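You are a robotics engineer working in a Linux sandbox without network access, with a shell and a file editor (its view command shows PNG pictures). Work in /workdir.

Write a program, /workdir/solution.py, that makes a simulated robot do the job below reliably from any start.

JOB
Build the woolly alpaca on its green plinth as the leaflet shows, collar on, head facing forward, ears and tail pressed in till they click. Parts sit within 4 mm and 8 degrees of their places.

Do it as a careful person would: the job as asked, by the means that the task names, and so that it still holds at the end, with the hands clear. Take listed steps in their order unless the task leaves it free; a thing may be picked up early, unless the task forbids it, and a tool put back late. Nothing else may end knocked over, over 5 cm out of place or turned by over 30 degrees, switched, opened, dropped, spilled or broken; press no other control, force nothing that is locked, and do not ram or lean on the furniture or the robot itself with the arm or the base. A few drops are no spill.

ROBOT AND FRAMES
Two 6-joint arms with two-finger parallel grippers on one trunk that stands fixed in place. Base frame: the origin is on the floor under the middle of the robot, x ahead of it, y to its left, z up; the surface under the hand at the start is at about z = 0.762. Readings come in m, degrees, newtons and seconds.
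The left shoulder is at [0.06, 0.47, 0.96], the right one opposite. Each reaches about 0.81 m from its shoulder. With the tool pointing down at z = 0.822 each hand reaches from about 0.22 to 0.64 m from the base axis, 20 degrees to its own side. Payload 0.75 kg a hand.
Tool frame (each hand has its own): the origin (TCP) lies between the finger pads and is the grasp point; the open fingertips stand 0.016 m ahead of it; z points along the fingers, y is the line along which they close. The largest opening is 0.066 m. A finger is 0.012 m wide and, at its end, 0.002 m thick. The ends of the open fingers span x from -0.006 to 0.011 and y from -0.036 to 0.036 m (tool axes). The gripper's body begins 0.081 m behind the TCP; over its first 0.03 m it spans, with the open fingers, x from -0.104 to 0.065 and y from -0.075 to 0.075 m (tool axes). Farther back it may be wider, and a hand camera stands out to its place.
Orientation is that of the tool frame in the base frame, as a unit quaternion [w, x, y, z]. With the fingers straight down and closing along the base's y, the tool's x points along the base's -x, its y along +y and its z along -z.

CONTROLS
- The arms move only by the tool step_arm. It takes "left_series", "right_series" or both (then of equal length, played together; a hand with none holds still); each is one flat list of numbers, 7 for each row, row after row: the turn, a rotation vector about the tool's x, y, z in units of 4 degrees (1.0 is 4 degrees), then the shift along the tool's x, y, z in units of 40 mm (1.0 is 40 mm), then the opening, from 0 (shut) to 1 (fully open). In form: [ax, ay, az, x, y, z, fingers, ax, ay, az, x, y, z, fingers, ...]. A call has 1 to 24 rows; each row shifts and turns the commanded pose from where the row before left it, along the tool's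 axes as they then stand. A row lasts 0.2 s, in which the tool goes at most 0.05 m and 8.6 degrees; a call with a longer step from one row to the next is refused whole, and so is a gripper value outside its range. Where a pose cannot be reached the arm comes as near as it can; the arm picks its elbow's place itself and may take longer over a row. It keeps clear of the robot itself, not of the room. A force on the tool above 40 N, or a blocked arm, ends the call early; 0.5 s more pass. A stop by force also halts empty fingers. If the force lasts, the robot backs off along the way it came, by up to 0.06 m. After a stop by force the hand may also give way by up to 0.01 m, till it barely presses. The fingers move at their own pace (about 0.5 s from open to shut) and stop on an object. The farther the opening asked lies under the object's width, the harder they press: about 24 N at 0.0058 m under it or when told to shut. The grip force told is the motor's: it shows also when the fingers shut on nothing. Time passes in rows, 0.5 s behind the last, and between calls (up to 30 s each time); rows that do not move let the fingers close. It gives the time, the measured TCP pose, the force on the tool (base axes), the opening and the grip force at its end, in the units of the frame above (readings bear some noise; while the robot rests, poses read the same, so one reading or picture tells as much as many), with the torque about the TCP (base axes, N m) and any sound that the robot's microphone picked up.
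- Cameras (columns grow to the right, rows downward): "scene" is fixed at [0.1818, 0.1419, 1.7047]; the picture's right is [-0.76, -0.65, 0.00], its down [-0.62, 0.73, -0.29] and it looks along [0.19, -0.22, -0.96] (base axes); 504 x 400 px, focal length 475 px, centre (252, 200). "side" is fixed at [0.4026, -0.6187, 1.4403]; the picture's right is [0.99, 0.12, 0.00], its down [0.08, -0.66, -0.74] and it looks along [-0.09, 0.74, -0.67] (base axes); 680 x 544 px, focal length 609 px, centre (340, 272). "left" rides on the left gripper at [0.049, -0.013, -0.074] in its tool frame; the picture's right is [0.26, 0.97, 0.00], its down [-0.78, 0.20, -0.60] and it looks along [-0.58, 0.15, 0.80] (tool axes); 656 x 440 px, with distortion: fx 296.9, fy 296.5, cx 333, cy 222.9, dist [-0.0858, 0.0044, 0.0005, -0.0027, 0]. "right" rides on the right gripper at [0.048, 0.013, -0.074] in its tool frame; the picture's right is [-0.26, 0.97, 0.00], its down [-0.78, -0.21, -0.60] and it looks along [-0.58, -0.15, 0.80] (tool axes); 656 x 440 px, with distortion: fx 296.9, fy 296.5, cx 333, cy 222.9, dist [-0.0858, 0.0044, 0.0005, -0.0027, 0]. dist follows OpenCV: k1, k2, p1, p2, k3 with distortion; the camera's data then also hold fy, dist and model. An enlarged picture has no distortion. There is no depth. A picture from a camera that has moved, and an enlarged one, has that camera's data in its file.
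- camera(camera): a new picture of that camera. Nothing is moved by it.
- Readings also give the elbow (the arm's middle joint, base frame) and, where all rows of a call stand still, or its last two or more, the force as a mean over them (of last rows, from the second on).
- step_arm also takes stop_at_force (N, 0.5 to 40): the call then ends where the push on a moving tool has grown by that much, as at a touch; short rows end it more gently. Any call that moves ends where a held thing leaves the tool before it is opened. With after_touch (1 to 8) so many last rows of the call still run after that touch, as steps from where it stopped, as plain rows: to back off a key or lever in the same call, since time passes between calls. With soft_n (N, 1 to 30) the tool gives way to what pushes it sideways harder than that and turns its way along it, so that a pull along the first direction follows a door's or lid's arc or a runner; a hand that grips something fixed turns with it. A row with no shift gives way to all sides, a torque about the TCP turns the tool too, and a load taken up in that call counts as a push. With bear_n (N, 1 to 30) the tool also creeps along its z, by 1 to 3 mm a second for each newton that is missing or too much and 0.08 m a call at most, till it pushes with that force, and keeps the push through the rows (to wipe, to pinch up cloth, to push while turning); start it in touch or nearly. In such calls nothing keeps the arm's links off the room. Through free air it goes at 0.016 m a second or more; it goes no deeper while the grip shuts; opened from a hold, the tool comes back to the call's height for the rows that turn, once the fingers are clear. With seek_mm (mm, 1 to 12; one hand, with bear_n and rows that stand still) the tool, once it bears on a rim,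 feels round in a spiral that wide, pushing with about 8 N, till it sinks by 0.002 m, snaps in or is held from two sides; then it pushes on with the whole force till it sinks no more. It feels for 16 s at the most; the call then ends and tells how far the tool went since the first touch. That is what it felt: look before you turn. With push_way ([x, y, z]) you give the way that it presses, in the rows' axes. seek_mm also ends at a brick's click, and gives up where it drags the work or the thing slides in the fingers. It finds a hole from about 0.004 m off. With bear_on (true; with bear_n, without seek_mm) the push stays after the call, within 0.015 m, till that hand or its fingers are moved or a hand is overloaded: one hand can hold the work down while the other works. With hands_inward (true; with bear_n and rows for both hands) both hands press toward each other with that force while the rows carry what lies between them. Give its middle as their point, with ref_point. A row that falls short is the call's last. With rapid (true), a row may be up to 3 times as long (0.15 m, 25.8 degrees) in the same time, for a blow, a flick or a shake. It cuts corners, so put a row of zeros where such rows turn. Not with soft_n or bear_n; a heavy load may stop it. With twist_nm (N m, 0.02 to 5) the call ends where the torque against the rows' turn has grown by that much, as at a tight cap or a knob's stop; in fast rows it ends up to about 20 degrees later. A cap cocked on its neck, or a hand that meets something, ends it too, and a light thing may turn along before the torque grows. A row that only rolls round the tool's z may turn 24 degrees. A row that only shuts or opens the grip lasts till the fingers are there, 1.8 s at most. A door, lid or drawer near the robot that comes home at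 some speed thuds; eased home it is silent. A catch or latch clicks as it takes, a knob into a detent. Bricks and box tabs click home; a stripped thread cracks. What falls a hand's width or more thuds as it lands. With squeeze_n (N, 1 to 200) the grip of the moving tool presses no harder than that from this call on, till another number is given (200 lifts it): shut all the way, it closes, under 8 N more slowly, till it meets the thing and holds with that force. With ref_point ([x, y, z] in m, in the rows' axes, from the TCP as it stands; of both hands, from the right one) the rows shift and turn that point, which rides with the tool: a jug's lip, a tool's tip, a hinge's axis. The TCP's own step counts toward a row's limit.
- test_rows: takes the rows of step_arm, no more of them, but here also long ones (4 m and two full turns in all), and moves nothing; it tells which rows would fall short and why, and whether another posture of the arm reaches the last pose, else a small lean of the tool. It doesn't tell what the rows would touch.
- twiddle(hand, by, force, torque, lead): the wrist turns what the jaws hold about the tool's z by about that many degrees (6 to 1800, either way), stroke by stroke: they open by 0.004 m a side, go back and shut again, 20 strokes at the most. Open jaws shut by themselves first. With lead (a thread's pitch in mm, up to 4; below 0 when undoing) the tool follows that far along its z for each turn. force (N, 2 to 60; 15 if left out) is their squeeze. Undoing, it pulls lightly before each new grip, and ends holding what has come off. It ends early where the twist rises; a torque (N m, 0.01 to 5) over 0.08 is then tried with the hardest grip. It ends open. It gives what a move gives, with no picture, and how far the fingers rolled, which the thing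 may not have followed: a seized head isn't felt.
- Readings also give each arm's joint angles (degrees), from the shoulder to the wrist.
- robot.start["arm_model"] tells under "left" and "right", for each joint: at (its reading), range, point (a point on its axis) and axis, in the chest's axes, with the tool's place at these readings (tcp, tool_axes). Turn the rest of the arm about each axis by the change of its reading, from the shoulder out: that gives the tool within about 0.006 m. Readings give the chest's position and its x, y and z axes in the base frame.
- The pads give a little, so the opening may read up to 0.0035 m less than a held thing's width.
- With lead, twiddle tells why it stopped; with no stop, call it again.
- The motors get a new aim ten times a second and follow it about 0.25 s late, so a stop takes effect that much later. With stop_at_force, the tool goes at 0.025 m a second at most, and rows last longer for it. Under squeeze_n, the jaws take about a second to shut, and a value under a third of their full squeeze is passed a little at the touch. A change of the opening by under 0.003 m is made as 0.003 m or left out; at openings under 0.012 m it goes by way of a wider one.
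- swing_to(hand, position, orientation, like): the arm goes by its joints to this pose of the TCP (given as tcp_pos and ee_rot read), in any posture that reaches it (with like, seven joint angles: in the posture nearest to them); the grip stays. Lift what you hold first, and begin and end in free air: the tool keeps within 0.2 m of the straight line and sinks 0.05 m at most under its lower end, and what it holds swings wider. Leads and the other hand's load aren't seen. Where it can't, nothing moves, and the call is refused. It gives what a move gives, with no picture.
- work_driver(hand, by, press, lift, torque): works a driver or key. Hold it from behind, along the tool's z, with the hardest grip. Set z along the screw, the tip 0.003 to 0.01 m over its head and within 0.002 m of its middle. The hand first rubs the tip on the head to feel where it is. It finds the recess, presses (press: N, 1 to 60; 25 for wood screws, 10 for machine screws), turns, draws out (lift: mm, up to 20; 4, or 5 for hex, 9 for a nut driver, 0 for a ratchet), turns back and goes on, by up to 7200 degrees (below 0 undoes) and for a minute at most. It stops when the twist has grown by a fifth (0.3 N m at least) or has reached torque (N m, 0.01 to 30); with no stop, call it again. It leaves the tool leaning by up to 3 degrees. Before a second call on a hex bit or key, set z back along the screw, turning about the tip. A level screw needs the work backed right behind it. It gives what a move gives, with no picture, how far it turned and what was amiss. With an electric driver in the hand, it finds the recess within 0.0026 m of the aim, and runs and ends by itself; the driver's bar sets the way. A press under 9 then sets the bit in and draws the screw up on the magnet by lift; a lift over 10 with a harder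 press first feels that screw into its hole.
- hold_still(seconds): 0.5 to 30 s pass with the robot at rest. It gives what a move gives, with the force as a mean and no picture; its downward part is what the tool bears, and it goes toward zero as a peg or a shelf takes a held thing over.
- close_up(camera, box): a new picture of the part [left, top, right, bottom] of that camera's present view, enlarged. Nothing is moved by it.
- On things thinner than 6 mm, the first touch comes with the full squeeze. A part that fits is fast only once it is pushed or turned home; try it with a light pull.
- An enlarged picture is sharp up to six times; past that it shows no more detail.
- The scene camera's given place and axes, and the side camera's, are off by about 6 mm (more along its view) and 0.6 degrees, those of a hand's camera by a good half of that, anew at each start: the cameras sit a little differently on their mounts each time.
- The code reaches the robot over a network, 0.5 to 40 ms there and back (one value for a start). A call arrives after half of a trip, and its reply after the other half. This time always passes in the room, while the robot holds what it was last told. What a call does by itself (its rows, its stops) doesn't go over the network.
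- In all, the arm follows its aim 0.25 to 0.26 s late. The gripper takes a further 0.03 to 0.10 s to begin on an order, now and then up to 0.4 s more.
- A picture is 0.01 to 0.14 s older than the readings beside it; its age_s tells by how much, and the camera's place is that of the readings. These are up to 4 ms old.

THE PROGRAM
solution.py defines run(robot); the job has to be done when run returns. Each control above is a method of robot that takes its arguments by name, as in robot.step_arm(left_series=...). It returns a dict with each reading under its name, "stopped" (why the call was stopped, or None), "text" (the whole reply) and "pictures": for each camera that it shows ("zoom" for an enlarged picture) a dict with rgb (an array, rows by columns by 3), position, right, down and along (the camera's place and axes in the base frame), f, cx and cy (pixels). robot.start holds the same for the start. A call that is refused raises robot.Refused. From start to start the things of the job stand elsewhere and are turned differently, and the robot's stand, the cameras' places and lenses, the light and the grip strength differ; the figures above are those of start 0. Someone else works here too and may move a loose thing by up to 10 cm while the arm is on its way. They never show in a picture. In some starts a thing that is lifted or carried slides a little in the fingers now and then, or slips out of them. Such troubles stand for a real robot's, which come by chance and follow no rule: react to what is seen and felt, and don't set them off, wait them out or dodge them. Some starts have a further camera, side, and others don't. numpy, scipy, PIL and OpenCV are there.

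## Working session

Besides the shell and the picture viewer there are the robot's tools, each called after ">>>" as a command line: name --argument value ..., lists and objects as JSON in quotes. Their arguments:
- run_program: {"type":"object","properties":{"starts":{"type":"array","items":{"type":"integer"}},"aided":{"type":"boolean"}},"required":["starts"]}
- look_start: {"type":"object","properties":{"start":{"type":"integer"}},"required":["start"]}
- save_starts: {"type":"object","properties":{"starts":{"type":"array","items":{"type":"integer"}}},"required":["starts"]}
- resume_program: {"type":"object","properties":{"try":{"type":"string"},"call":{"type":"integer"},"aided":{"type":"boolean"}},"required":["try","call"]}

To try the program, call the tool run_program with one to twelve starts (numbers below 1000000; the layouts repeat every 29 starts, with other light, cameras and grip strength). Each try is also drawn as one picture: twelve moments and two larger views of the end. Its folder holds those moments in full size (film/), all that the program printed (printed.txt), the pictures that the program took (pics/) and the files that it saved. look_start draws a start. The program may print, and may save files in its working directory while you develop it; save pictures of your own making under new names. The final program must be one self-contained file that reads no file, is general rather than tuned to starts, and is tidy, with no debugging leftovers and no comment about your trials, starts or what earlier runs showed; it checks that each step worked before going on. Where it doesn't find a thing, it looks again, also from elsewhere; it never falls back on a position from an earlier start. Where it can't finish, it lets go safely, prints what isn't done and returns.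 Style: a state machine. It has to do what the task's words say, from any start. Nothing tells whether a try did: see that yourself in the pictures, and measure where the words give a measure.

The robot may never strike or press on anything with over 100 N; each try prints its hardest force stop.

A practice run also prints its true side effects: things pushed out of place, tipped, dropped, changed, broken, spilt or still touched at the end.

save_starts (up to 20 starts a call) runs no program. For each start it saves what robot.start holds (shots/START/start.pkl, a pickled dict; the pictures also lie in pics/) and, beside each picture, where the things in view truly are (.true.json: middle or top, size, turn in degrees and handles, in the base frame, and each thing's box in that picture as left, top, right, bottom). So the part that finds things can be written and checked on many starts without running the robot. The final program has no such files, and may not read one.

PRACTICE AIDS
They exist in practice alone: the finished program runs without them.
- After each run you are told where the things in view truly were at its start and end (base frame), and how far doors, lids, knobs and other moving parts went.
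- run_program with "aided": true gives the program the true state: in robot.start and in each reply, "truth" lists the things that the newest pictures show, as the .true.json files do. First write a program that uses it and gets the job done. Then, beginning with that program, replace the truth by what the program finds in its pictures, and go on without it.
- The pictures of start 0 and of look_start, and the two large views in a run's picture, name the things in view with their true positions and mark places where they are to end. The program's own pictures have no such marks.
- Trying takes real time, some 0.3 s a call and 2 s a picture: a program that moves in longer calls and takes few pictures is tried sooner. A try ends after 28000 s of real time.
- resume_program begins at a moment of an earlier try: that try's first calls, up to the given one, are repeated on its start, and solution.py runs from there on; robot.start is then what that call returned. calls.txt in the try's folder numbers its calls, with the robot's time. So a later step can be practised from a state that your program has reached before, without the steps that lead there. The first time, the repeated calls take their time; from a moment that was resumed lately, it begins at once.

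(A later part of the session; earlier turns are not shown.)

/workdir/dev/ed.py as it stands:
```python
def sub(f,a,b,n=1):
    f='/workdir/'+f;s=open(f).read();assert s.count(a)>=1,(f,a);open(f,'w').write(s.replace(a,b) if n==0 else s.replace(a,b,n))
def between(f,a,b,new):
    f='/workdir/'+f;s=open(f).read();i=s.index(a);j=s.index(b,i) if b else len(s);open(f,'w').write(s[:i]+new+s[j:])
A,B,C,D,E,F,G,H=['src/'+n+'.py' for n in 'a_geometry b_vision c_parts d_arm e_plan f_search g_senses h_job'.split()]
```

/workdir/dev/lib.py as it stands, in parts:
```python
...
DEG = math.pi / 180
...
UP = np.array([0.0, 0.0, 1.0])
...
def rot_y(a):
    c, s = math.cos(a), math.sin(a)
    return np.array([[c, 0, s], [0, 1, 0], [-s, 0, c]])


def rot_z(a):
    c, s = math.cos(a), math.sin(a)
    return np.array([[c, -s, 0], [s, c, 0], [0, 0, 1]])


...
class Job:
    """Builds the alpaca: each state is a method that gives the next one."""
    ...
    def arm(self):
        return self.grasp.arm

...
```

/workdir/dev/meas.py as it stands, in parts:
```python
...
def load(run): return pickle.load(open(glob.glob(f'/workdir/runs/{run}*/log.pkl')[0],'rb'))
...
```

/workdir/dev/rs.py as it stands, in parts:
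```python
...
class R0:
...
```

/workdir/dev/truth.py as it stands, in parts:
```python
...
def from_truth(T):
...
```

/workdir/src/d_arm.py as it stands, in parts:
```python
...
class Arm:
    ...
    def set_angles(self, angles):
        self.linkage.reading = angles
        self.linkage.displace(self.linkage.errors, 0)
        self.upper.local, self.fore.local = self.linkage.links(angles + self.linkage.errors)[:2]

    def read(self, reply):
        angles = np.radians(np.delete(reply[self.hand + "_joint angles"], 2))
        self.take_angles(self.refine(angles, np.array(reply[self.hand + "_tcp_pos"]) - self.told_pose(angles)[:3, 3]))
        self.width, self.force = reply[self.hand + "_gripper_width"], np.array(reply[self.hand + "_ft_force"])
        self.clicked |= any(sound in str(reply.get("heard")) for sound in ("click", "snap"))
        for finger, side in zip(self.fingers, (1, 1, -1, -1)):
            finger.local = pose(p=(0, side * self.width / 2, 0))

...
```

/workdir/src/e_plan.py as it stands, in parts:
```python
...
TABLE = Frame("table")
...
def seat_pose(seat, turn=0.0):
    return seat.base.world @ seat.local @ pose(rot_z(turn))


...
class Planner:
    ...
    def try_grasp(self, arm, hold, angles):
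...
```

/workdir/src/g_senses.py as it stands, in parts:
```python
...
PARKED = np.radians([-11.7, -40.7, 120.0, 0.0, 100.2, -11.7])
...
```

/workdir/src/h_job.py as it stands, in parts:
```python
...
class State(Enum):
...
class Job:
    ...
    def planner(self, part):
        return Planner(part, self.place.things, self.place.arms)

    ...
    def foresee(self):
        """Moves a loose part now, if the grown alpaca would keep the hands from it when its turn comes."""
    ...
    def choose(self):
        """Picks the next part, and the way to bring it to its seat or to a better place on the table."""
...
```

```bash
cd /workdir && cat src/g_senses.py src/f_search.py
```

```text
# ----------------------------------------------------------------------------------------------
# The workplace: what stands where, how to look at it, and how to get about in it
# ----------------------------------------------------------------------------------------------

PARKED = np.radians([-11.7, -40.7, 120.0, 0.0, 100.2, -11.7])
FOUND, SURE = 0.5, 0.78
ENLARGED = 4
KIT = ("plinth", "body", "leg rack", "parts rack", "head", "leaflet", "collar", "neck", "tail", "ear", "ear")


def middle(thing):
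    return apply(thing.world, (thing.shape.corners.min(0) + thing.shape.corners.max(0)) / 2)


def zoom_box(lens, size, camera, points, most):
    """The part of a camera's picture that holds the points, enlarged at most so many times."""
    pixels, depth = project(lens, camera.world, points)
    size = np.array(size, float)
    pixels = np.clip(pixels[depth > 0.02], 0, size) if (depth > 0.02).any() else np.array([(0, 0), size])
    low, high = pixels.min(0), pixels.max(0)
    half = size / 2 * np.clip(((high - low) / size).max(), 1 / most, 0.999)
    centre = np.clip((low + high) / 2, half + 0.01, size - half - 0.01)
    return [float(v) for v in (*(centre - half), *(centre + half))]


def ball(centre, radius):
    return centre + radius * np.vstack([np.eye(3), -np.eye(3)])


def jolt(thing):
    """By how much a thing may have been displaced unseen."""
    pivot = thing.local[:3, :3] @ hub(thing)
    if thing.parent is None:
        return rest_doubt(thing, 4)
    if thing.parent.name == "tool":
        return without_spin(thing, spread((3.5, 0.3, 3.5), 14 if thing.name == "tail" else (3, 11, 3), pivot))
    return spread((1, 1, 4), 4)


class Workplace:
    """The things on the table and the two arms, as far as the pictures have shown them."""

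    def __init__(self, robot):
        self.robot, self.belief, self.random = robot, Belief(), np.random.default_rng(0)
        self.arms = [Arm(robot, hand, self.belief) for hand in HANDS]
        picture = robot.start["pictures"]["scene"]
        self.lens, self.size = {k: v for k, v in picture.items() if k != "rgb"}, picture["rgb"].shape[1::-1]
        self.overhead = Frame("scene", camera_pose(picture))
        self.belief.restart(self.overhead, spread(9, 0.7))
        self.kit, self.clutter = [Frame(name, shape=SHAPES[name]) for name in KIT], []
        for hole in RACK_HOLES:
            self.kit.append(Frame("leg", pose(p=np.array(hole) * MM), self.named("leg rack")[0], SHAPES["leg"]))
            self.belief.restart(self.kit[-1], spread((0.3, 0.3, 0.1), 0.6))
        self.lost, self.mirages, self.calibrated = set(self.kit), [], set()

    @property
    def things(self):
        return [t for t in self.kit if t not in self.lost] + self.clutter

    def named(self, name):
        return [t for t in self.kit if t.name == name]

    def family(self, thing):
        """The thing and all that it carries."""
        return [thing] + [t for t in self.kit if thing in t.chain()[1:]]

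    def other(self, arm):
        return self.arms[arm is self.arms[0]]

    def blockers(self):
        return self.things + [limb for arm in self.arms for limb in arm.limbs]

    def obstacles(self, arm):
        return Solids([t for t in self.things if t is not arm.held] + self.other(arm).limbs + [STAND])

    def lose(self, thing):
        thing.hang_on(None)
        self.lost |= set(self.family(thing))

    # Pictures

    def snap(self, arm, points, most=4.0):
        """A picture of the points from the arm's camera."""
        box = zoom_box(arm.lens, arm.size, arm.camera, points, most)
        picture = self.robot.close_up(camera=arm.hand, box=box)["pictures"]["zoom"]
        arm.read_picture(picture)
        return Shot(picture, arm.camera)

    def survey_shot(self):
        """The whole work area from overhead, pieced together from enlarged pictures of one exposure."""
        whole = self.robot.camera(camera="scene")["pictures"]["scene"]["rgb"]
        tile = np.array(self.size) // ENLARGED
        area = [(x, y, TABLE_Z) for x in np.linspace(*AREA[:, 0], 12) for y in np.linspace(*AREA[:, 1], 16)]
        cells = np.clip(project(self.lens, self.overhead.world, area)[0] // tile, 0, ENLARGED - 1).astype(int)
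        rgb = cv2.resize(whole, None, fx=ENLARGED, fy=ENLARGED, interpolation=cv2.INTER_CUBIC)
        for cell in np.unique(cells, axis=0):
            box = [int(v) for v in (*(cell * tile), *((cell + 1) * tile))]
            picture = self.robot.close_up(camera="scene", box=box)["pictures"]["zoom"]
            left, top = cell * self.size
            patch = rgb[top:top + self.size[1], left:left + self.size[0]]
            gain = cv2.blur(patch + np.float32(2), (25, 25)) / cv2.blur(picture["rgb"] + np.float32(2), (25, 25))
            patch[:] = np.clip(picture["rgb"] * gain, 0, 255)
        return Shot(dict(picture, rgb=rgb, cx=picture["cx"] + left, cy=picture["cy"] + top), self.overhead)

    # Keeping track of known things

    def refit(self, shots, thing, score):
        """Fits the thing afresh from guesses all around, as if it had been jolted; leaves it there if that is better."""
        covariance, family = self.belief.covariance.copy(), [t for t in self.family(thing) if t not in self.lost]
        self.belief.loosen(thing, jolt(thing))
        fit = Fit(self.belief, shots, family, self.blockers(), [thing])
        best = score + 0.05, None
        firm = Solids([t for t in self.things if t.name in FLAT and t not in family and thing.parent is None])
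        for k in range(14):
            fit.jump(self.random.multivariate_normal(np.zeros(6), fit.prior * (k > 0), method="eigh"))
            if k % 2 == 0:
                fit.lock_on(40)
            merit = fit.run(6).agreement() - 0.004 * fit.strain()
            if merit > best[0] and firm.distances(bulk_of(thing), MM).min() > -1.5 * MM:
                best = merit, fit.change
            if best[0] > SURE + 0.04:
                break
        if best[1] is None:
            self.belief.covariance = covariance
            fit.undo()
        else:
            fit.jump(best[1])

    def study(self, shots, targets=()):
        """Corrects the belief by the shots. Gives, for each thing that they show enough of, how well it matched."""
        blockers, scores = self.blockers(), {}
        things = [t for t in self.things if t.name not in ("leaflet", "clutter")
                  and (t.name not in SMALL or t.parent is not None or t in targets)
                  and any(s.shows(apply(t.world, t.shape.cloud(20))).any() for s in shots)]
        for attempt in range(4):
            if not things:
                break
            fit = Fit(self.belief, shots, things, blockers).run()
            scores.update({t: fit.agreement(t) for t in things if fit.seen(t) >= 16})
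            doubtful = [t for t in targets if t in things and scores.get(t, 1) < SURE]
            wrong = [t for t in things if scores.get(t, 1) < FOUND - 0.05]
            if doubtful and attempt == 0:
                fit.undo()
                for target in doubtful:
                    self.refit(shots, target, scores[target])
            elif wrong:
                fit.undo()
                things = [t for t in things if t not in wrong]
            else:
                fit.keep()
                break
        for part in self.things:
            if part.name in SMALL and part.parent is None:
                if lies_flat(part):
                    yaw, spot = heading(part.world[:3, 2]), apply(part.world, hub(part))
                    part.local = resting(part, *RESTS[part.name][0][:2], yaw, spot)
                part.local = shifted(part.local, max(-raised(part) - 0.7 * MM, 0) * UP)
        return scores

    # Finding lost things

    def try_place(self, shots, search, others, guess, unusual):
        """Fits the searched thing from a guess at its place; gives its score, its evidence and the open fit."""
        thing, family = search.thing, search.family
        thing.local, doubt = guess, 0
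        if thing.name in HANDLING:
            rise = lift_clear(thing, Solids([t for t in others if t.name in FLAT]), shots[0].camera.world[:3, 3])
            doubt = 0.2 * np.outer(rise, rise) + spread(0, 6) * rise.any()
            unusual = unusual and not rise.any()
        self.belief.restart(thing, rest_doubt(thing, 25) + doubt)
        fit = Fit(self.belief, shots, family, others + family).run(4 if thing.name in SMALL else 8)
        edges, tint = (float(v[0, 0]) for v in search.merits(0, Solids(others + family), 200, 3))
        score = tint * (0.6 * fit.agreement() + 0.4 * min(edges / 0.6, 1)) - 0.004 * fit.strain() - 0.1 * unusual
        return score, (score - 0.33) * fit.seen(), fit

    def locate(self, shot, thing, rests):
        """Searches the shot for a lost thing at rest. If it is there, it is taken up with its place."""
        family, last, best = self.family(thing), thing.local, (0.0, 0.0, None)
        others = [t for t in self.blockers() if t not in family]
        if shot.camera is not self.overhead:
            others = [t for t in others if t.name != "clutter"]
        search = Search(shot, family, others)
        mirages = [place for name, place in self.mirages if name == thing.name and shot.camera is self.overhead]
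        for guess in search.guesses(rests, 16):
            if all(norm(apply(guess[0], hub(thing)) - place) > 0.015 for place in mirages):
                score, evidence, fit = self.try_place([shot], search, others, *guess)
                fit.undo()
                best = max(best, (evidence, score, guess), key=lambda option: option[0])
        if best[1] < FOUND + 0.1 * (thing.name in ("ear", "leg")):
            thing.local = last
            return best[1]
        self.try_place([shot], search, others, *best[2])[2].keep()
        self.lost -= set(family)
        self.clutter = [t for t in self.clutter if Solids([t]).distances(middle(thing)[None], MM)[0] > 0]
        return best[1]

    def sockets(self, part):
        """The free seats, and for a leg the free holes of its rack, in which the part may stand."""
        places = [step[1:] for step in STEPS if step[0] == part.name] + [("leg rack", RACK_HOLES)] * (part.name == "leg")
        seats = [seat for base, holes in places for seat in seats_on(part.name, self.named(base)[0], holes)]
        return [seat for seat in seats if seat.base not in self.lost and all(
            norm((t.world - seat_pose(seat))[:3, 3]) > 8 * MM for t in self.named(part.name) if t not in self.lost)]

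    def locate_in_socket(self, shot, part):
        """Looks whether a lost part stands in a socket. If it does, it is taken up with its place."""
        family, last = self.family(part), part.local
        for seat in self.sockets(part):
            part.parent, part.local = seat.base, seat.local
            self.belief.restart(part, 0.1 * jolt(part))
            fit = Fit(self.belief, [shot], family, self.blockers() + family).run(3)
            if fit.seen() >= 16 and fit.agreement() - 0.004 * fit.strain() > FOUND + 0.12:
                fit.keep()
                self.lost -= set(family)
                return
            fit.undo()
        part.parent, part.local = None, last

    def find_lost(self, shot):
        """Searches the shot for all that is lost, the large and plain things first."""
        for thing in self.kit:
            if thing.name == "collar" and shot.camera is self.overhead and not self.calibrated:
                self.clutter = find_clutter(shot, [t for t in self.kit if t not in self.lost])
            if thing in self.lost and thing.parent is None and self.calibrated:
                self.locate_in_socket(shot, thing)
            rests = RESTS[thing.name]
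            for some in [rests] if thing.name in SMALL else [rests[:1], rests[1:]]:
                if some and thing in self.lost and thing.parent is None:
                    self.locate(shot, thing, some)

    def take_stock(self, shot):
        """Checks every thing against a wide shot, and searches it for those that are not where they were."""
        for _ in range(2):
            scores = self.study([shot], [t for t in self.things if t.parent is None and t.name in SHAPES])
            held = [arm.held for arm in self.arms]
            gone = [t for t, score in scores.items()
                    if score < (FOUND - 0.05 if t.parent is None else 0.25) and t not in held]
            for thing in gone:
                if not any(carrier in gone for carrier in thing.chain()[1:]):
                    self.lose(thing)
            lost = set(self.lost)
            self.find_lost(shot)
            if all(len(self.family(t)) == 1 for t in lost - self.lost):
                break

    def sweep(self, wanted):
        """Looks over the table with the hands' cameras till the wanted things are found."""
        spots = [np.array([x, y, TABLE_Z]) for y in (0, -0.18, 0.18) for x in (0.3, 0.44, 0.58)]
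        for spot in sorted(spots, key=lambda s: min(norm(s - middle(t)) for t in wanted)):
            for arm in sorted(self.arms, key=lambda a: norm(spot - a.origin)):
                if self.lost.isdisjoint(wanted):
                    return
                if arm.held is None and self.view(arm, spot, [(0, 68, 0, 0.27), (0, 55, 0, 0.27), (0, 45, 0, 0.3)]):
                    shot = self.snap(arm, ball(spot, 0.1), 1.8)
                    self.study([shot])
                    self.find_lost(shot)
                    break

    # Getting about

    def travel(self, arm, goal):
        """Takes the arm through free air to the readings, with the other one out of its way."""
        load = None if arm.held is None else apply(arm.held.local, arm.held.shape.cloud(8))
        path, room = find_way(arm, goal, self.obstacles(arm), load)
        if room < 0 and self.park(self.other(arm), insist=False):
            path, room = find_way(arm, goal, self.obstacles(arm), load)
        if room < -0.012:
            raise Halted("no way through")
        arm.follow(path)

    def park(self, arm, insist=True):
        """Folds an empty arm away, out of the overhead camera's view; tells whether it moved."""
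        if arm.held is not None or norm(arm.angles - PARKED) < 8 * DEG:
            return False
        path, room = find_way(arm, PARKED, self.obstacles(arm))
        if room < (-0.012 if insist else 0):
            return False
        arm.follow(path)
        return True

    def view(self, arm, target, views, thing=None):
        """Goes to the first that it can of some views (swing, elevation, roll, distance) of the target, and from
        which nothing hides the thing there; tells whether it did."""
        bearing = heading(target - arm.origin)
        screens = Solids([t for t in self.things if thing not in (None, t) and t.name not in FLAT])
        for swing, elevation, roll, distance in views:
            T = viewing_pose(arm, target, bearing + swing * DEG, elevation * DEG, distance, roll * DEG)
            angles = min(arm.postures(T), key=lambda q: abs(q[3]), default=None)
            if angles is None or screens.hide(ball(target, 0.01), (T @ arm.camera.local)[:3, 3]).any():
                continue
            if clearance(arm, angles, arm.width, Solids(self.things + [STAND])) > ROOM - MM:
                if clearance(arm, angles, arm.width, self.obstacles(arm)) < ROOM - MM:
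                    self.park(self.other(arm))
                if clearance(arm, angles, arm.width, self.obstacles(arm)) > ROOM - MM:
                    self.travel(arm, angles)
                    return True
        return False

    def lock_on(self, arm, shot, things):
        """Fits the things to a wide shot from the arm's camera, however that is rolled; tells whether they match."""
        fit, best = Fit(self.belief, [shot], things, self.blockers()), (0.0, None)
        fit.sample()
        doubt = np.mean([fit.doubt(match) for match in fit.matches] or [0])
        for spin in (0, 2.5, -2.5, 5, -5, 7.5, -7.5, 10, -10) if doubt > 3 else (0,):
            fit.undo()
            arm.linkage.displace(arm.linkage.errors, np.radians([0, 0, 0, 0, 0, spin]))
            if doubt > 3:
                fit.resume().lock_on(min(3.5 * doubt, 75))
            best = max(best, (fit.run(6).agreement(), fit.change), key=lambda pair: pair[0])
            if best[0] > SURE:
                break
        if best[0] < FOUND + 0.1:
            fit.undo()
            return False
        fit.jump(best[1])
        fit.run(3).keep()
        return True

    def calibrate(self, arm):
        """Looks at the kit from several postures, which shows how the arm and its camera truly sit."""
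        kit, good = [t for t in self.things if t.name not in SMALL + ("leaflet", "clutter")], 0
        centre = np.mean([middle(t) for t in kit if t.name in ("plinth", "body", "leg rack", "parts rack", "head")], 0)
        for view in ((0, 62, 0, 0.34), (12, 72, 65, 0.30), (-25, 42, 20, 0.29), (10, 50, -30, 0.27),
                     (-10, 76, -85, 0.29), (0, 70, -10, 0.26), (-12, 55, 45, 0.33), (5, 58, -55, 0.33)):
            if good < 6 and self.view(arm, centre, [view]):
                picture = self.robot.camera(camera=arm.hand)["pictures"][arm.hand]
                arm.read_picture(picture)
                good += self.lock_on(arm, Shot(picture, arm.camera), kit)
        if good >= 3:
            self.calibrated.add(arm)
        self.park(arm)

    def watch(self, eye, arm, postures, points):
        """Posts the idle arm where it sees the points from the side, clear of the other arm's postures."""
        focus, now, scenes = points.mean(0), arm.angles, []
        for angles in postures:
            arm.set_angles(angles)
            scenes.append(Solids([t for t in self.things if t is not arm.held] + arm.limbs + [STAND]))
        rival = heading(focus - arm.camera.world[:3, 3])
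        arm.set_angles(now)
        scenes.append(self.obstacles(eye))
        best = math.inf, None
        for swing, elevation, distance in itertools.product(range(-60, 61, 20), (15, 28, 42), (0.22, 0.28)):
            T = viewing_pose(eye, focus, heading(focus - eye.origin) + swing * DEG, elevation * DEG, distance)
            cost, angles = best_posture(eye, T)
            if cost < 6:
                camera = (T @ eye.camera.local)[:3, 3]
                cost = (0.3 * cost + 3 * scenes[-2].hide(points, camera).mean() + 5 * (distance - 0.22)
                        + abs(math.cos(heading(focus - camera) - rival)) + abs(elevation - 28) / 60
                        + 0.3 * norm(angles - eye.angles))
                if cost < best[0] and min(clearance(eye, angles, eye.width, s) for s in scenes) > 0.025:
                    best = cost, angles
        if best[1] is None:
            self.park(eye)
        elif norm(best[1] - eye.angles) > 4 * DEG:
            self.travel(eye, best[1])
        return best[1] is not None

    def free_spots(self, part, count=7):
        """Roomy places on the table, amid the kit, to set a part down at; each with a cost."""
        others = [t for t in self.things if t is not part]
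        hull = cv2.convexHull(np.float32([middle(t)[:2] for t in self.things if t.name in HANDLING or t.name in FLAT]))
        spots = np.array([(x, y, TABLE_Z + 0.008) for x in np.arange(0.27, 0.56, 0.01)
                          for y in np.arange(-0.22, 0.25, 0.01)])
        radius = np.linalg.norm(part.shape.corners - hub(part), axis=1).max()
        rooms = Solids(others + [STAND]).distances(spots, radius + 0.05) - radius
        outside = np.array([max(-cv2.pointPolygonTest(hull, tuple(s[:2]), True), 0) for s in spots])
        plinth = np.linalg.norm(spots - middle(self.named("plinth")[0]), axis=1)
        costs, found = (0.05 - rooms) * 60 + 25 * outside + 3 * plinth, []
        for k in np.argsort(costs):
            if len(found) < count and rooms[k] > 0.004 and all(norm(spots[k] - s) > 0.07 for _, s in found):
                found.append((costs[k], spots[k]))
        return found


# ----------------------------------------------------------------------------------------------
# Searching pictures for things
# ----------------------------------------------------------------------------------------------

AREA = np.array([(0.17, -0.34), (0.72, 0.38)])
CELL = 0.15
SMALL, ROUND = ("ear", "tail"), ("ear", "tail", "leg", "collar")
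FLAT = ("plinth", "leg rack", "parts rack", "collar")


def without_spin(thing, covariance):
    """The covariance, less the turn of a round part about its own axis, which no picture shows."""
    axis = np.concatenate([np.zeros(3), thing.local[:3, 2]]) * (thing.name in ROUND)
    keep = np.eye(6) - np.outer(axis, axis)
    return keep @ covariance @ keep


def raised(part):
    """How much higher an ear or the tail lies than it would on the bare table."""
    return apply(part.world, hub(part))[2] - TABLE_Z - HANDLING[part.name].width / 2 * MM


def lies_flat(part):
    """Whether an ear or the tail lies on the bare table as it usually does."""
    return raised(part) < 1.5 * MM and abs(angle_between(part.world[:3, 2], UP) / DEG - RESTS[part.name][0][1]) < 6


def rest_doubt(thing, shift):
    """The uncertainty of a thing that has been seen at rest, to about shift millimetres."""
    pivot = thing.local[:3, :3] @ hub(thing)
    if thing.name in SMALL and lies_flat(thing):
        return spread((shift, shift, 0.25), (1, 1, 9), pivot)
    if thing.name in SMALL:
        return without_spin(thing, spread((shift, shift, 0.4 if raised(thing) < 1.5 * MM else 2), 9, pivot))
    if thing.local[2, 2] > 0.99:
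        return spread((shift, shift, 0.15), (0.1, 0.1, 4 + 0.45 * shift * (thing.name == "neck")), pivot)
    roll = np.concatenate([np.zeros(3), thing.local[:3, 2]]) * 25 * DEG * (thing.name == "neck")
    return spread((shift, shift, 0.8), (1.5, 1.5, 5), pivot) + np.outer(roll, roll)


def bulk_of(thing):
    """Points well inside the thing's largest pieces."""
    largest = max(piece.radius for piece in thing.shape.pieces)
    return apply(thing.world, [piece.centre + 0.7 * (corner - piece.centre) for piece in thing.shape.pieces
                               if piece.radius > 0.9 * largest for corner in piece.facets[::4, 0]])


def lift_clear(thing, solids, eye):
    """Draws a part toward the eye till its bulk lies on the solids, not in them; gives that twist."""
    bulk = bulk_of(thing)
    rises = np.outer(np.arange(0, 0.04, 0.002), unit(eye - bulk.mean(0)))
    rise = rises[np.argmax([solids.distances(bulk + rise, MM).min() > 0 for rise in rises])]
    thing.local = shifted(thing.local, rise)
    return np.concatenate([rise, np.zeros(3)])


def silhouette(shot, things, margin):
    """At half size, where the things are in the shot, with a margin of pixels."""
    mask = np.zeros(shot.tint_maps.shape[1:], np.uint8)
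    for thing in things:
        for piece in thing.shape.pieces:
            pixels, depth = shot.project(apply(thing.world, piece.facets.reshape(-1, 3)))
            if (depth > 0.01).all():
                cv2.fillConvexPoly(mask, cv2.convexHull(np.clip(pixels / 2, -9999, 9999).astype(np.int32)), 1)
    return cv2.dilate(mask, np.ones((2 * margin + 1,) * 2)) > 0


def outline_in(shot, thing, solids, *sampling):
    """The direction bins and the pixels of the thing's edges in the shot."""
    T, samples = thing.world, edge_samples(shot, thing, solids, *sampling)
    pixels, _, normals = shot.normals(apply(T, samples.points), samples.tangents @ T[:3, :3].T)
    return direction_bins(normals), pixels


class Search:
    """Slides the outline of a thing, with all that it carries, over what other things leave free of a shot."""

    def __init__(self, shot, family, others):
        self.shot, self.family, self.thing = shot, family, family[0]
        flat = [t for t in others if t.name in FLAT and self.thing.name in HANDLING]
        free = ~(silhouette(shot, [t for t in others if t not in flat], 1)
                 | silhouette(shot, [t for t in others if t.name == "clutter"], 9))
        self.edges, self.tints = shot.edge_maps * free, shot.tint_maps * free
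        for thing in flat:
            for k, (x, y) in zip(*outline_in(shot, thing, Solids(others), 3, 900, 8)):
                self.edges[[k - 1, k, k - 7], int(y / 2) - 2:int(y / 2) + 3, int(x / 2) - 2:int(x / 2) + 3] = 0
        self.half = int(CELL * shot.focal / 4) + 2
        self.radius = np.linalg.norm(self.thing.shape.corners - hub(self.thing), axis=1).max()

    def merits(self, half, solids, most, margin):
        """How well edges and tints suit the thing for each shift by up to half (at half size)."""
        span = (-half, -half), (half, half)
        outlines = [outline_in(self.shot, thing, solids, 5, most if thing is self.thing else most // 6, margin)
                    for thing in self.family]
        merit = slide(self.edges, *(np.concatenate(v) for v in zip(*outlines)), *span)
        points = np.vstack([apply(t.world, t.shape.swatches) for t in self.family])
        seen = self.shot.shows(points, margin) & ~solids.hide(points, self.shot.camera.world[:3, 3])
        if not seen.any():
            return merit, np.ones_like(merit)
        tints = np.concatenate([t.shape.tints for t in self.family])[seen]
        return merit, np.clip(2.5 * slide(self.tints, tints, self.shot.project(points[seen])[0], *span) - 0.4, 0.03, 1)

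    def spots(self):
        """Places on the table, one for each cell of the shot that has edges and tints to offer."""
        step = 4 * self.half - 8
        for x in np.arange(step / 2, self.shot.size[0] + step / 2, step):
            for y in np.arange(step / 2, self.shot.size[1] + step / 2, step):
                spot = self.shot.on_level((x, y), TABLE_Z)[0]
                reach = self.half + int(0.3 * self.radius * self.shot.focal / norm(spot - self.shot.camera.world[:3, 3]))
                rows, columns = (slice(max(int(v / 2) - reach, 0), int(v / 2) + reach) for v in (y, x))
                if ((spot[:2] > AREA[0] - 0.07).all() and (spot[:2] < AREA[1] + 0.07).all()
                        and np.count_nonzero(self.edges[:, rows, columns] > 90) > 25
                        and all(np.count_nonzero(self.tints[k, rows, columns]) > 25
                                for k in set(self.thing.shape.tints))):
                    yield spot

    def best_shift(self, guess):
        """The merit and the pose of the best place near the guess."""
        self.thing.local, shot = guess, self.shot
        edges, tints = self.merits(self.half, Solids(self.family), 60, -math.inf)
        _, merit, _, where = cv2.minMaxLoc(edges * tints)
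        centre = apply(guess, hub(self.thing))
        moved = shot.on_level(shot.project(centre)[0] + 2 * (np.array(where) - self.half), centre[2])[0]
        return merit, shifted(guess, moved - centre)

    def guesses(self, rests, count, spots=None):
        """The most promising poses that differ from each other, and whether each is an unusual rest."""
        found = []
        for spot in self.spots() if spots is None else spots:
            for k, (roll, pitch, period) in enumerate(rests):
                low, high = (-40, 40) if self.thing.name == "leaflet" else (0, period)
                for yaw in np.arange(low * DEG, high * DEG, 7 * MM / self.radius):
                    merit, T = self.best_shift(resting(self.thing, roll, pitch, yaw, spot))
                    found.append((merit * (0.9 if k else 1), T, k > 0))
        corners, kept = self.thing.shape.cloud(20), []
        for _, T, unusual in sorted(found, key=lambda option: -option[0]):
            if len(kept) < count and all(np.abs(apply(T - K, corners)).max() > 7 * MM for K, _ in kept):
                kept.append((T, unusual))
        return kept


def find_clutter(shot, known):
    """Blocks over what the shot doesn't show, and over large pale patches that no known thing accounts for."""
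    level, table = TABLE_Z + 0.045, np.zeros(shot.tint_maps.shape[1:], np.uint8)
    corners = [(x, y, level) for x, y in ((0.19, -0.3), (0.8, -0.3), (0.8, 0.6), (0.19, 0.6))]
    cv2.fillConvexPoly(table, (shot.project(corners)[0] / 2).astype(np.int32), 1)
    pale = table * (shot.tint_maps[WHITE] > 0) * ~silhouette(shot, known, 12)
    pale = cv2.morphologyEx(pale, cv2.MORPH_OPEN, np.ones((9, 9)))
    beside_wood = cv2.blur(shot.tint_maps[WOOD], (25, 25)) > 40
    patches = [2 * cv2.approxPolyDP(cv2.convexHull(contour), 3, True)
               for contour in cv2.findContours(pale, cv2.RETR_EXTERNAL, cv2.CHAIN_APPROX_NONE)[0]
               if beside_wood[contour[:, 0, 1], contour[:, 0, 0]].mean() > 0.15]
    for span in ((-0.3, 0.01), (0.99, 1.3)):
        strip = np.array([(span[0], -0.3), (span[1], -0.3), (span[1], 1.3), (span[0], 1.3)])
        patches += [strip * shot.size, strip[:, ::-1] * shot.size]
    blocks = []
    for rim in (shot.on_level(patch, level) for patch in patches):
        if len(rim) > 2 and cv2.contourArea(np.float32(rim[:, :2])) > 0.002:
            blocks.append(Frame("clutter", shape=Shape()))
            blocks[-1].shape.pieces.append(convex_piece(np.vstack([rim + 0.012 * UP, rim - 0.045 * UP])))
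    return blocks
```

```bash
cd /workdir && cat dev/truth.py dev/meas.py | head -70; ls /tmp/*.py | tail -20; cat /tmp/t9*.py 2>/dev/null | head -40
```

```text
NM={'alpaca plinth':('plinth',(0,0,11)),'parts rack':('parts rack',(0,0,12)),'leg rack':('leg rack',(0,0,12)),'alpaca leg':('leg',(0,0,25)),'alpaca body':('body',(0,0,22)),'alpaca neck':('neck',(0,0,27)),'alpaca head':('head',(10,0,16)),'beaded collar':('collar',(0,0,5.5)),'alpaca ear':('ear',(0,0,10)),'pompom tail':('tail',(0,0,8))}
ZZ={'plinth':0,'parts rack':0,'leg rack':0,'leg':24,'body':2.3,'neck':14,'head':0,'collar':0}
def from_truth(T):
    out=[]
    for t in T:
        R=rot_z(t['yaw']*DEG)
        if t['name'] in NM:
            n,c=NM[t['name']]
            if n not in ZZ: R=R@rot_y(t['tilt']*DEG)
            p=np.array(t['centre'])-R@np.array(c)*MM
            if n in ZZ: p[2]=TABLE_Z+ZZ[n]*MM
            out.append(Frame(n,pose(R,p),None,SHAPES[n]))
        elif 'leaflet' in t['name']:
            R=rot_z((t['yaw']+90)*DEG);p=np.array(t['centre'])-R[:,0]*.0965;p[2]=TABLE_Z
            out.append(Frame('leaflet',pose(R,p),None,SHAPES['leaflet']))
        elif t['name']=='folder' and t['centre'][2]>.805:
            out.append(Frame('clutter',pose(R,t['centre']),None,Shape().boxes((-48,-170,170,-135,135),(5,-170,170,-135,135))))
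    return out
import sys,pickle,glob;sys.path+=["/workdir","/workdir/dev"]
exec(compile(''.join(open(f).read() for f in sorted(glob.glob('/workdir/src/*.py'))),'/workdir/dev/lib.py','exec'))
np.set_printoptions(precision=2,suppress=True,linewidth=200)
def camT(p):
    R=np.array([p['right'],p['down'],p['along']]).T;U,_,V=np.linalg.svd(R);return pose(U@V,p['position'])
def load(run): return pickle.load(open(glob.glob(f'/workdir/runs/{run}*/log.pkl')[0],'rb'))
def overlay(shot,things,blockers,sc=2,crop=True,matches=None):
    im=cv2.resize(shot.rgb[:,:,::-1],None,fx=sc,fy=sc,interpolation=cv2.INTER_CUBIC).copy();U=[]
    for t in things:
        s=edge_samples(shot,t,Solids(blockers),3,600)
        if not len(s.points): continue
        u,_,n=shot.normals(apply(t.world,s.points),s.tangents@t.world[:3,:3].T);u=(u+.5)*sc-.5;U.append(u)
        for a,b,c in zip(u,n,s.cues):
            cv2.circle(im,tuple(int(x*16) for x in a),10,[(255,255,0),(255,0,255),(0,255,255)][c],-1,cv2.LINE_AA,4)
    if crop and U:
        U=np.vstack(U);lo=np.maximum(U.min(0)-25,0).astype(int);hi=(U.max(0)+25).astype(int);im=im[lo[1]:hi[1],lo[0]:hi[0]]
    return im
def sheet(ims,cols,w=500,h=400,out='/workdir/m.png',labels=None):
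    T=[]
    for k,i in enumerate(ims):
        s=min(w/i.shape[1],h/i.shape[0]);i=cv2.resize(i,None,fx=s,fy=s,interpolation=cv2.INTER_AREA if s<1 else cv2.INTER_CUBIC)[:h,:w]
        t=np.zeros((h,w,3),np.uint8);t[:i.shape[0],:i.shape[1]]=i
        if labels: cv2.putText(t,str(labels[k]),(3,13),0,0.45,(0,255,255),1,cv2.LINE_AA)
        T.append(t)
    while len(T)%cols:T.append(T[0]*0)
    cv2.imwrite(out,np.vstack([np.hstack(T[r:r+cols]) for r in range(0,len(T),cols)]))
import os,json
if os.path.exists('/workdir/m.png'): os.remove('/workdir/m.png')
def loadpic(run,k):
    f=glob.glob(f'/workdir/runs/{run}*/pics/{k:03d}_*.png')[0];p={a:np.array(b) if isinstance(b,list) else b for a,b in json.load(open(f[:-3]+'json')).items()};p['rgb']=cv2.imread(f)[:,:,::-1];return p
/tmp/a.py
/tmp/e1.py
/tmp/e2.py
/tmp/e3.py
/tmp/t.py
```

```bash
cd /workdir && cat /tmp/t.py; cat /tmp/a.py | head -40; ls shots/9 shots/9/pics
```

```text
exec(open('/workdir/dev/rs.py').read())
for run,s,n,a in ((15,8,24,1),(15,7,17,0),(15,8,30,1)):
    job,w,shots,T=restore(run,s,n);t=time.time()
    kit=[t for t in w.things if t.name not in SMALL+('leaflet','clutter')]
    print(w.lock_on(w.arms[a],shots[0],kit),np.degrees(w.arms[a].linkage.errors),time.time()-t,{t.name:round(v,2) for t,v in w.study(shots).items()})
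ims=[]
for run,s in ((15,8),(15,0),(15,2),(15,6),(15,7),(14,19)):
    n=snaps(run,s);_,_,shots,_=restore(run,s,n[0]);job,w,_,_=restore(run,s,n[1]);sh=shots[0];sh.camera=w.overhead
    cl=find_clutter(sh,w.things)
    g=np.array([(x,y,.79) for x in np.arange(0,.9,.005) for y in np.arange(.6,-.5,-.005)]);d=Solids(cl).distances(g,.01).reshape(180,-1);e=Solids(w.things).distances(g-.015*UP,.01).reshape(180,-1)
    ims.append(np.uint8(np.dstack([d<0,e<0.003,e<0])*255)[::-1].copy())
job,w,shots,T=restore(15,2,[n for n in snaps(15,2) if n<=401][-1]);t=time.time();name,seats=job.open_steps()[0];print(name)
for o in job.options(name,seats):
    print(o[0],o[1] and (o[1].arm.hand,o[2].seat.name,o[2].seat.local[:3,3],heading(o[2].seat.local[:3,0])/DEG),time.time()-t)
    if o[1]: break
sheet(ims,3,440,360)
exec(open('/workdir/dev/rs.py').read())
st=9
n=snaps(16,st);n=[k for k in n if k>40][0]
job,w,shots,targets=restore(16,st,n)
for a in w.arms: a.set_angles(PARKED)
p=w.named('ear')[1];print(apply(p.world,hub(p))/MM,np.degrees(heading(p.world[:3,2])),raised(p)/MM,[(x['centre'],x['yaw']) for x in job.truth if 'ear' in x['name']])
P=job.planner(p);print(P.easiest(16))
H=P.reachable(moving_holds(p));print(len(H))
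for c,arm,k,hold,ang in H[:60:3]:
    T=p.world@hold.pose;o=(hold.width+9)*MM
    pts,wanted=hand_points(arm.tool.shape,round(o,3));W=apply(T,pts)
    print('%.1f'%c,arm.hand,hold.width,np.degrees(ang).round(),'%.1f'%P.try_grasp(arm,hold,ang)[0],[(t.name,round((Solids([t]).distances(W,.02)-wanted).min()/MM,1)) for t in w.things if (Solids([t]).distances(W,.02)-wanted).min()<.003])
print([(round(c,1),(s/MM).round()) for c,s in w.free_spots(p)])
shots/9:
pics
start.pkl

shots/9/pics:
000_left.json
000_left.png
000_left.true.json
000_right.json
000_right.png
000_right.true.json
000_scene.json
000_scene.png
000_scene.true.json
000_side.json
000_side.png
000_side.true.json
```

```bash
cd /workdir && cat > /tmp/e4.py <<'EOF'
exec(open('/workdir/dev/ed.py').read())
between(C,'OTHER_PINCHES = {','    "head": [((9.5','''ACROSS = [rot_z(a * DEG)[:, 0] for a in range(0, 180, 30)]
OTHER_PINCHES = {
    "ear": [((0, 0, 11), 12.4, line) for line in ACROSS] + [((0, 0, 10), 40.0, UP)],
    "tail": [((0, 0, 15), 24.6, rot_z(a * DEG) @ rot_y(b * DEG) @ UP) for a in range(0, 360, 30) for b in (45, 60, 75)]
    + [((0, 0, 15), 24.6, line) for line in ACROSS],
    "leg": [((0, 0, 28), 13.7, line) for line in ACROSS],
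    "neck": [((0, 0, 28), 24.1, line) for line in ACROSS],
''')
EOF
python3 /tmp/e4.py
cat > dev/dry.py <<'EOF'
exec(open('/workdir/dev/rs.py').read())
def truth_of(n):
    T={}
    for c in ('scene','side','left','right'):
        f=f'/workdir/shots/{n}/pics/000_{c}.true.json'
        if os.path.exists(f):
            d=json.load(open(f));d=d if isinstance(d,list) else d.get('things',d)
            for t in d: T[t['name'],tuple(t['centre'])]=t
    return list(T.values())
def world(n):
    job=Job(R0(n));w=job.place;fr=from_truth(truth_of(n));used=set()
    for t in w.kit:
        if t.name=='leg': w.lost.discard(t);continue
        f=[f for f in fr if f.name==t.name and f not in used]
        if not f: print('missing',t.name);continue
        used.add(f[0]);t.local=f[0].local;w.lost.discard(t)
    w.clutter=[f for f in fr if f.name=='clutter']
    for a in w.arms: a.set_angles(PARKED)
    w.calibrated=set(w.arms)
    return job,w
def dry(job,each=None):
    w=job.place;state=State.CHOOSE;out=[];t0=time.process_time()
    for k in range(200):
        if state is State.CHOOSE: state=job.choose()
        elif state is State.FORESEE: state=job.foresee();out.append('F') if state is State.REACH else 0
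        elif state is State.EXAMINE: job.tries[job.part,'examined']+=1;state=State.CHOOSE;out.append('X')
        elif state is State.SURVEY: state=State.CHOOSE;out.append('S')
        elif state is State.REACH:
            p,s=job.part,job.setting;h=job.grasp.hold
            P=job.planner(p);c=P.try_grasp(job.arm,h,job.grasp.angles)[0]
            out.append('%s:%s%s%s%s'%(p.name,job.arm.hand[0],'>T' if s.seat.base is TABLE else '','(end)' if h.width==40 else '','[%.1f]'%c if c>1 else ''))
            if s.seat.base is TABLE: p.parent,p.local=None,seat_pose(s.seat,s.turn)
            else: p.parent,p.local=s.seat.base,s.seat.local;job.seated[p]=s.seat
            if each: each(job,out)
            state=State.CHOOSE
        else: break
    return state,out,time.process_time()-t0
if __name__=='__main__' and len(sys.argv)>1:
    for n in map(int,sys.argv[1:]):
        job,w=world(n);s,o,t=dry(job);print(n,s.name,' '.join(o),'%.0fs'%t,flush=True)
EOF
python3 -c "
import json;d=json.load(open('/workdir/shots/9/pics/000_scene.true.json'));print(type(d), str(d)[:400])"
time python3 dev/dry.py 9
```

```text
<class 'dict'> {'time_s': 0.0, 'things': [{'name': 'alpaca plinth', 'centre': [0.401, -0.04, 0.773], 'size': [0.15, 0.084, 0.022], 'yaw': 73.0, 'tilt': 0, 'foot_top_z': [0.762, 0.784], 'box': [221, 186, 293, 279]}, {'name': 'alpaca leg', 'centre': [0.438, 0.165, 0.811], 'size': [0.015, 0.015, 0.08], 'yaw': -88.0, 'tilt': 0, 'foot_top_z': [0.771, 0.851], 'box': [312, 333, 326, 345]}, {'name': 'alpaca leg', 'centr
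9 INSPECT leg:l leg:l leg:l leg:l body:l tail:r neck:r ear:r>T[1.1] collar:r head:r ear:r ear:l 28s
real	0m29.018s
user	0m28.995s
sys	0m0.120s
```

```bash
cd /workdir && (python3 dev/dry.py $(seq 0 14) > /tmp/d1.txt 2>&1 & python3 dev/dry.py $(seq 15 28) > /tmp/d2.txt 2>&1; wait); cat /tmp/d1.txt /tmp/d2.txt
```

```text
Still running in the background as job /tmp/bash_jobs.1000/75c0e7c7f677 (pid 5380).
```

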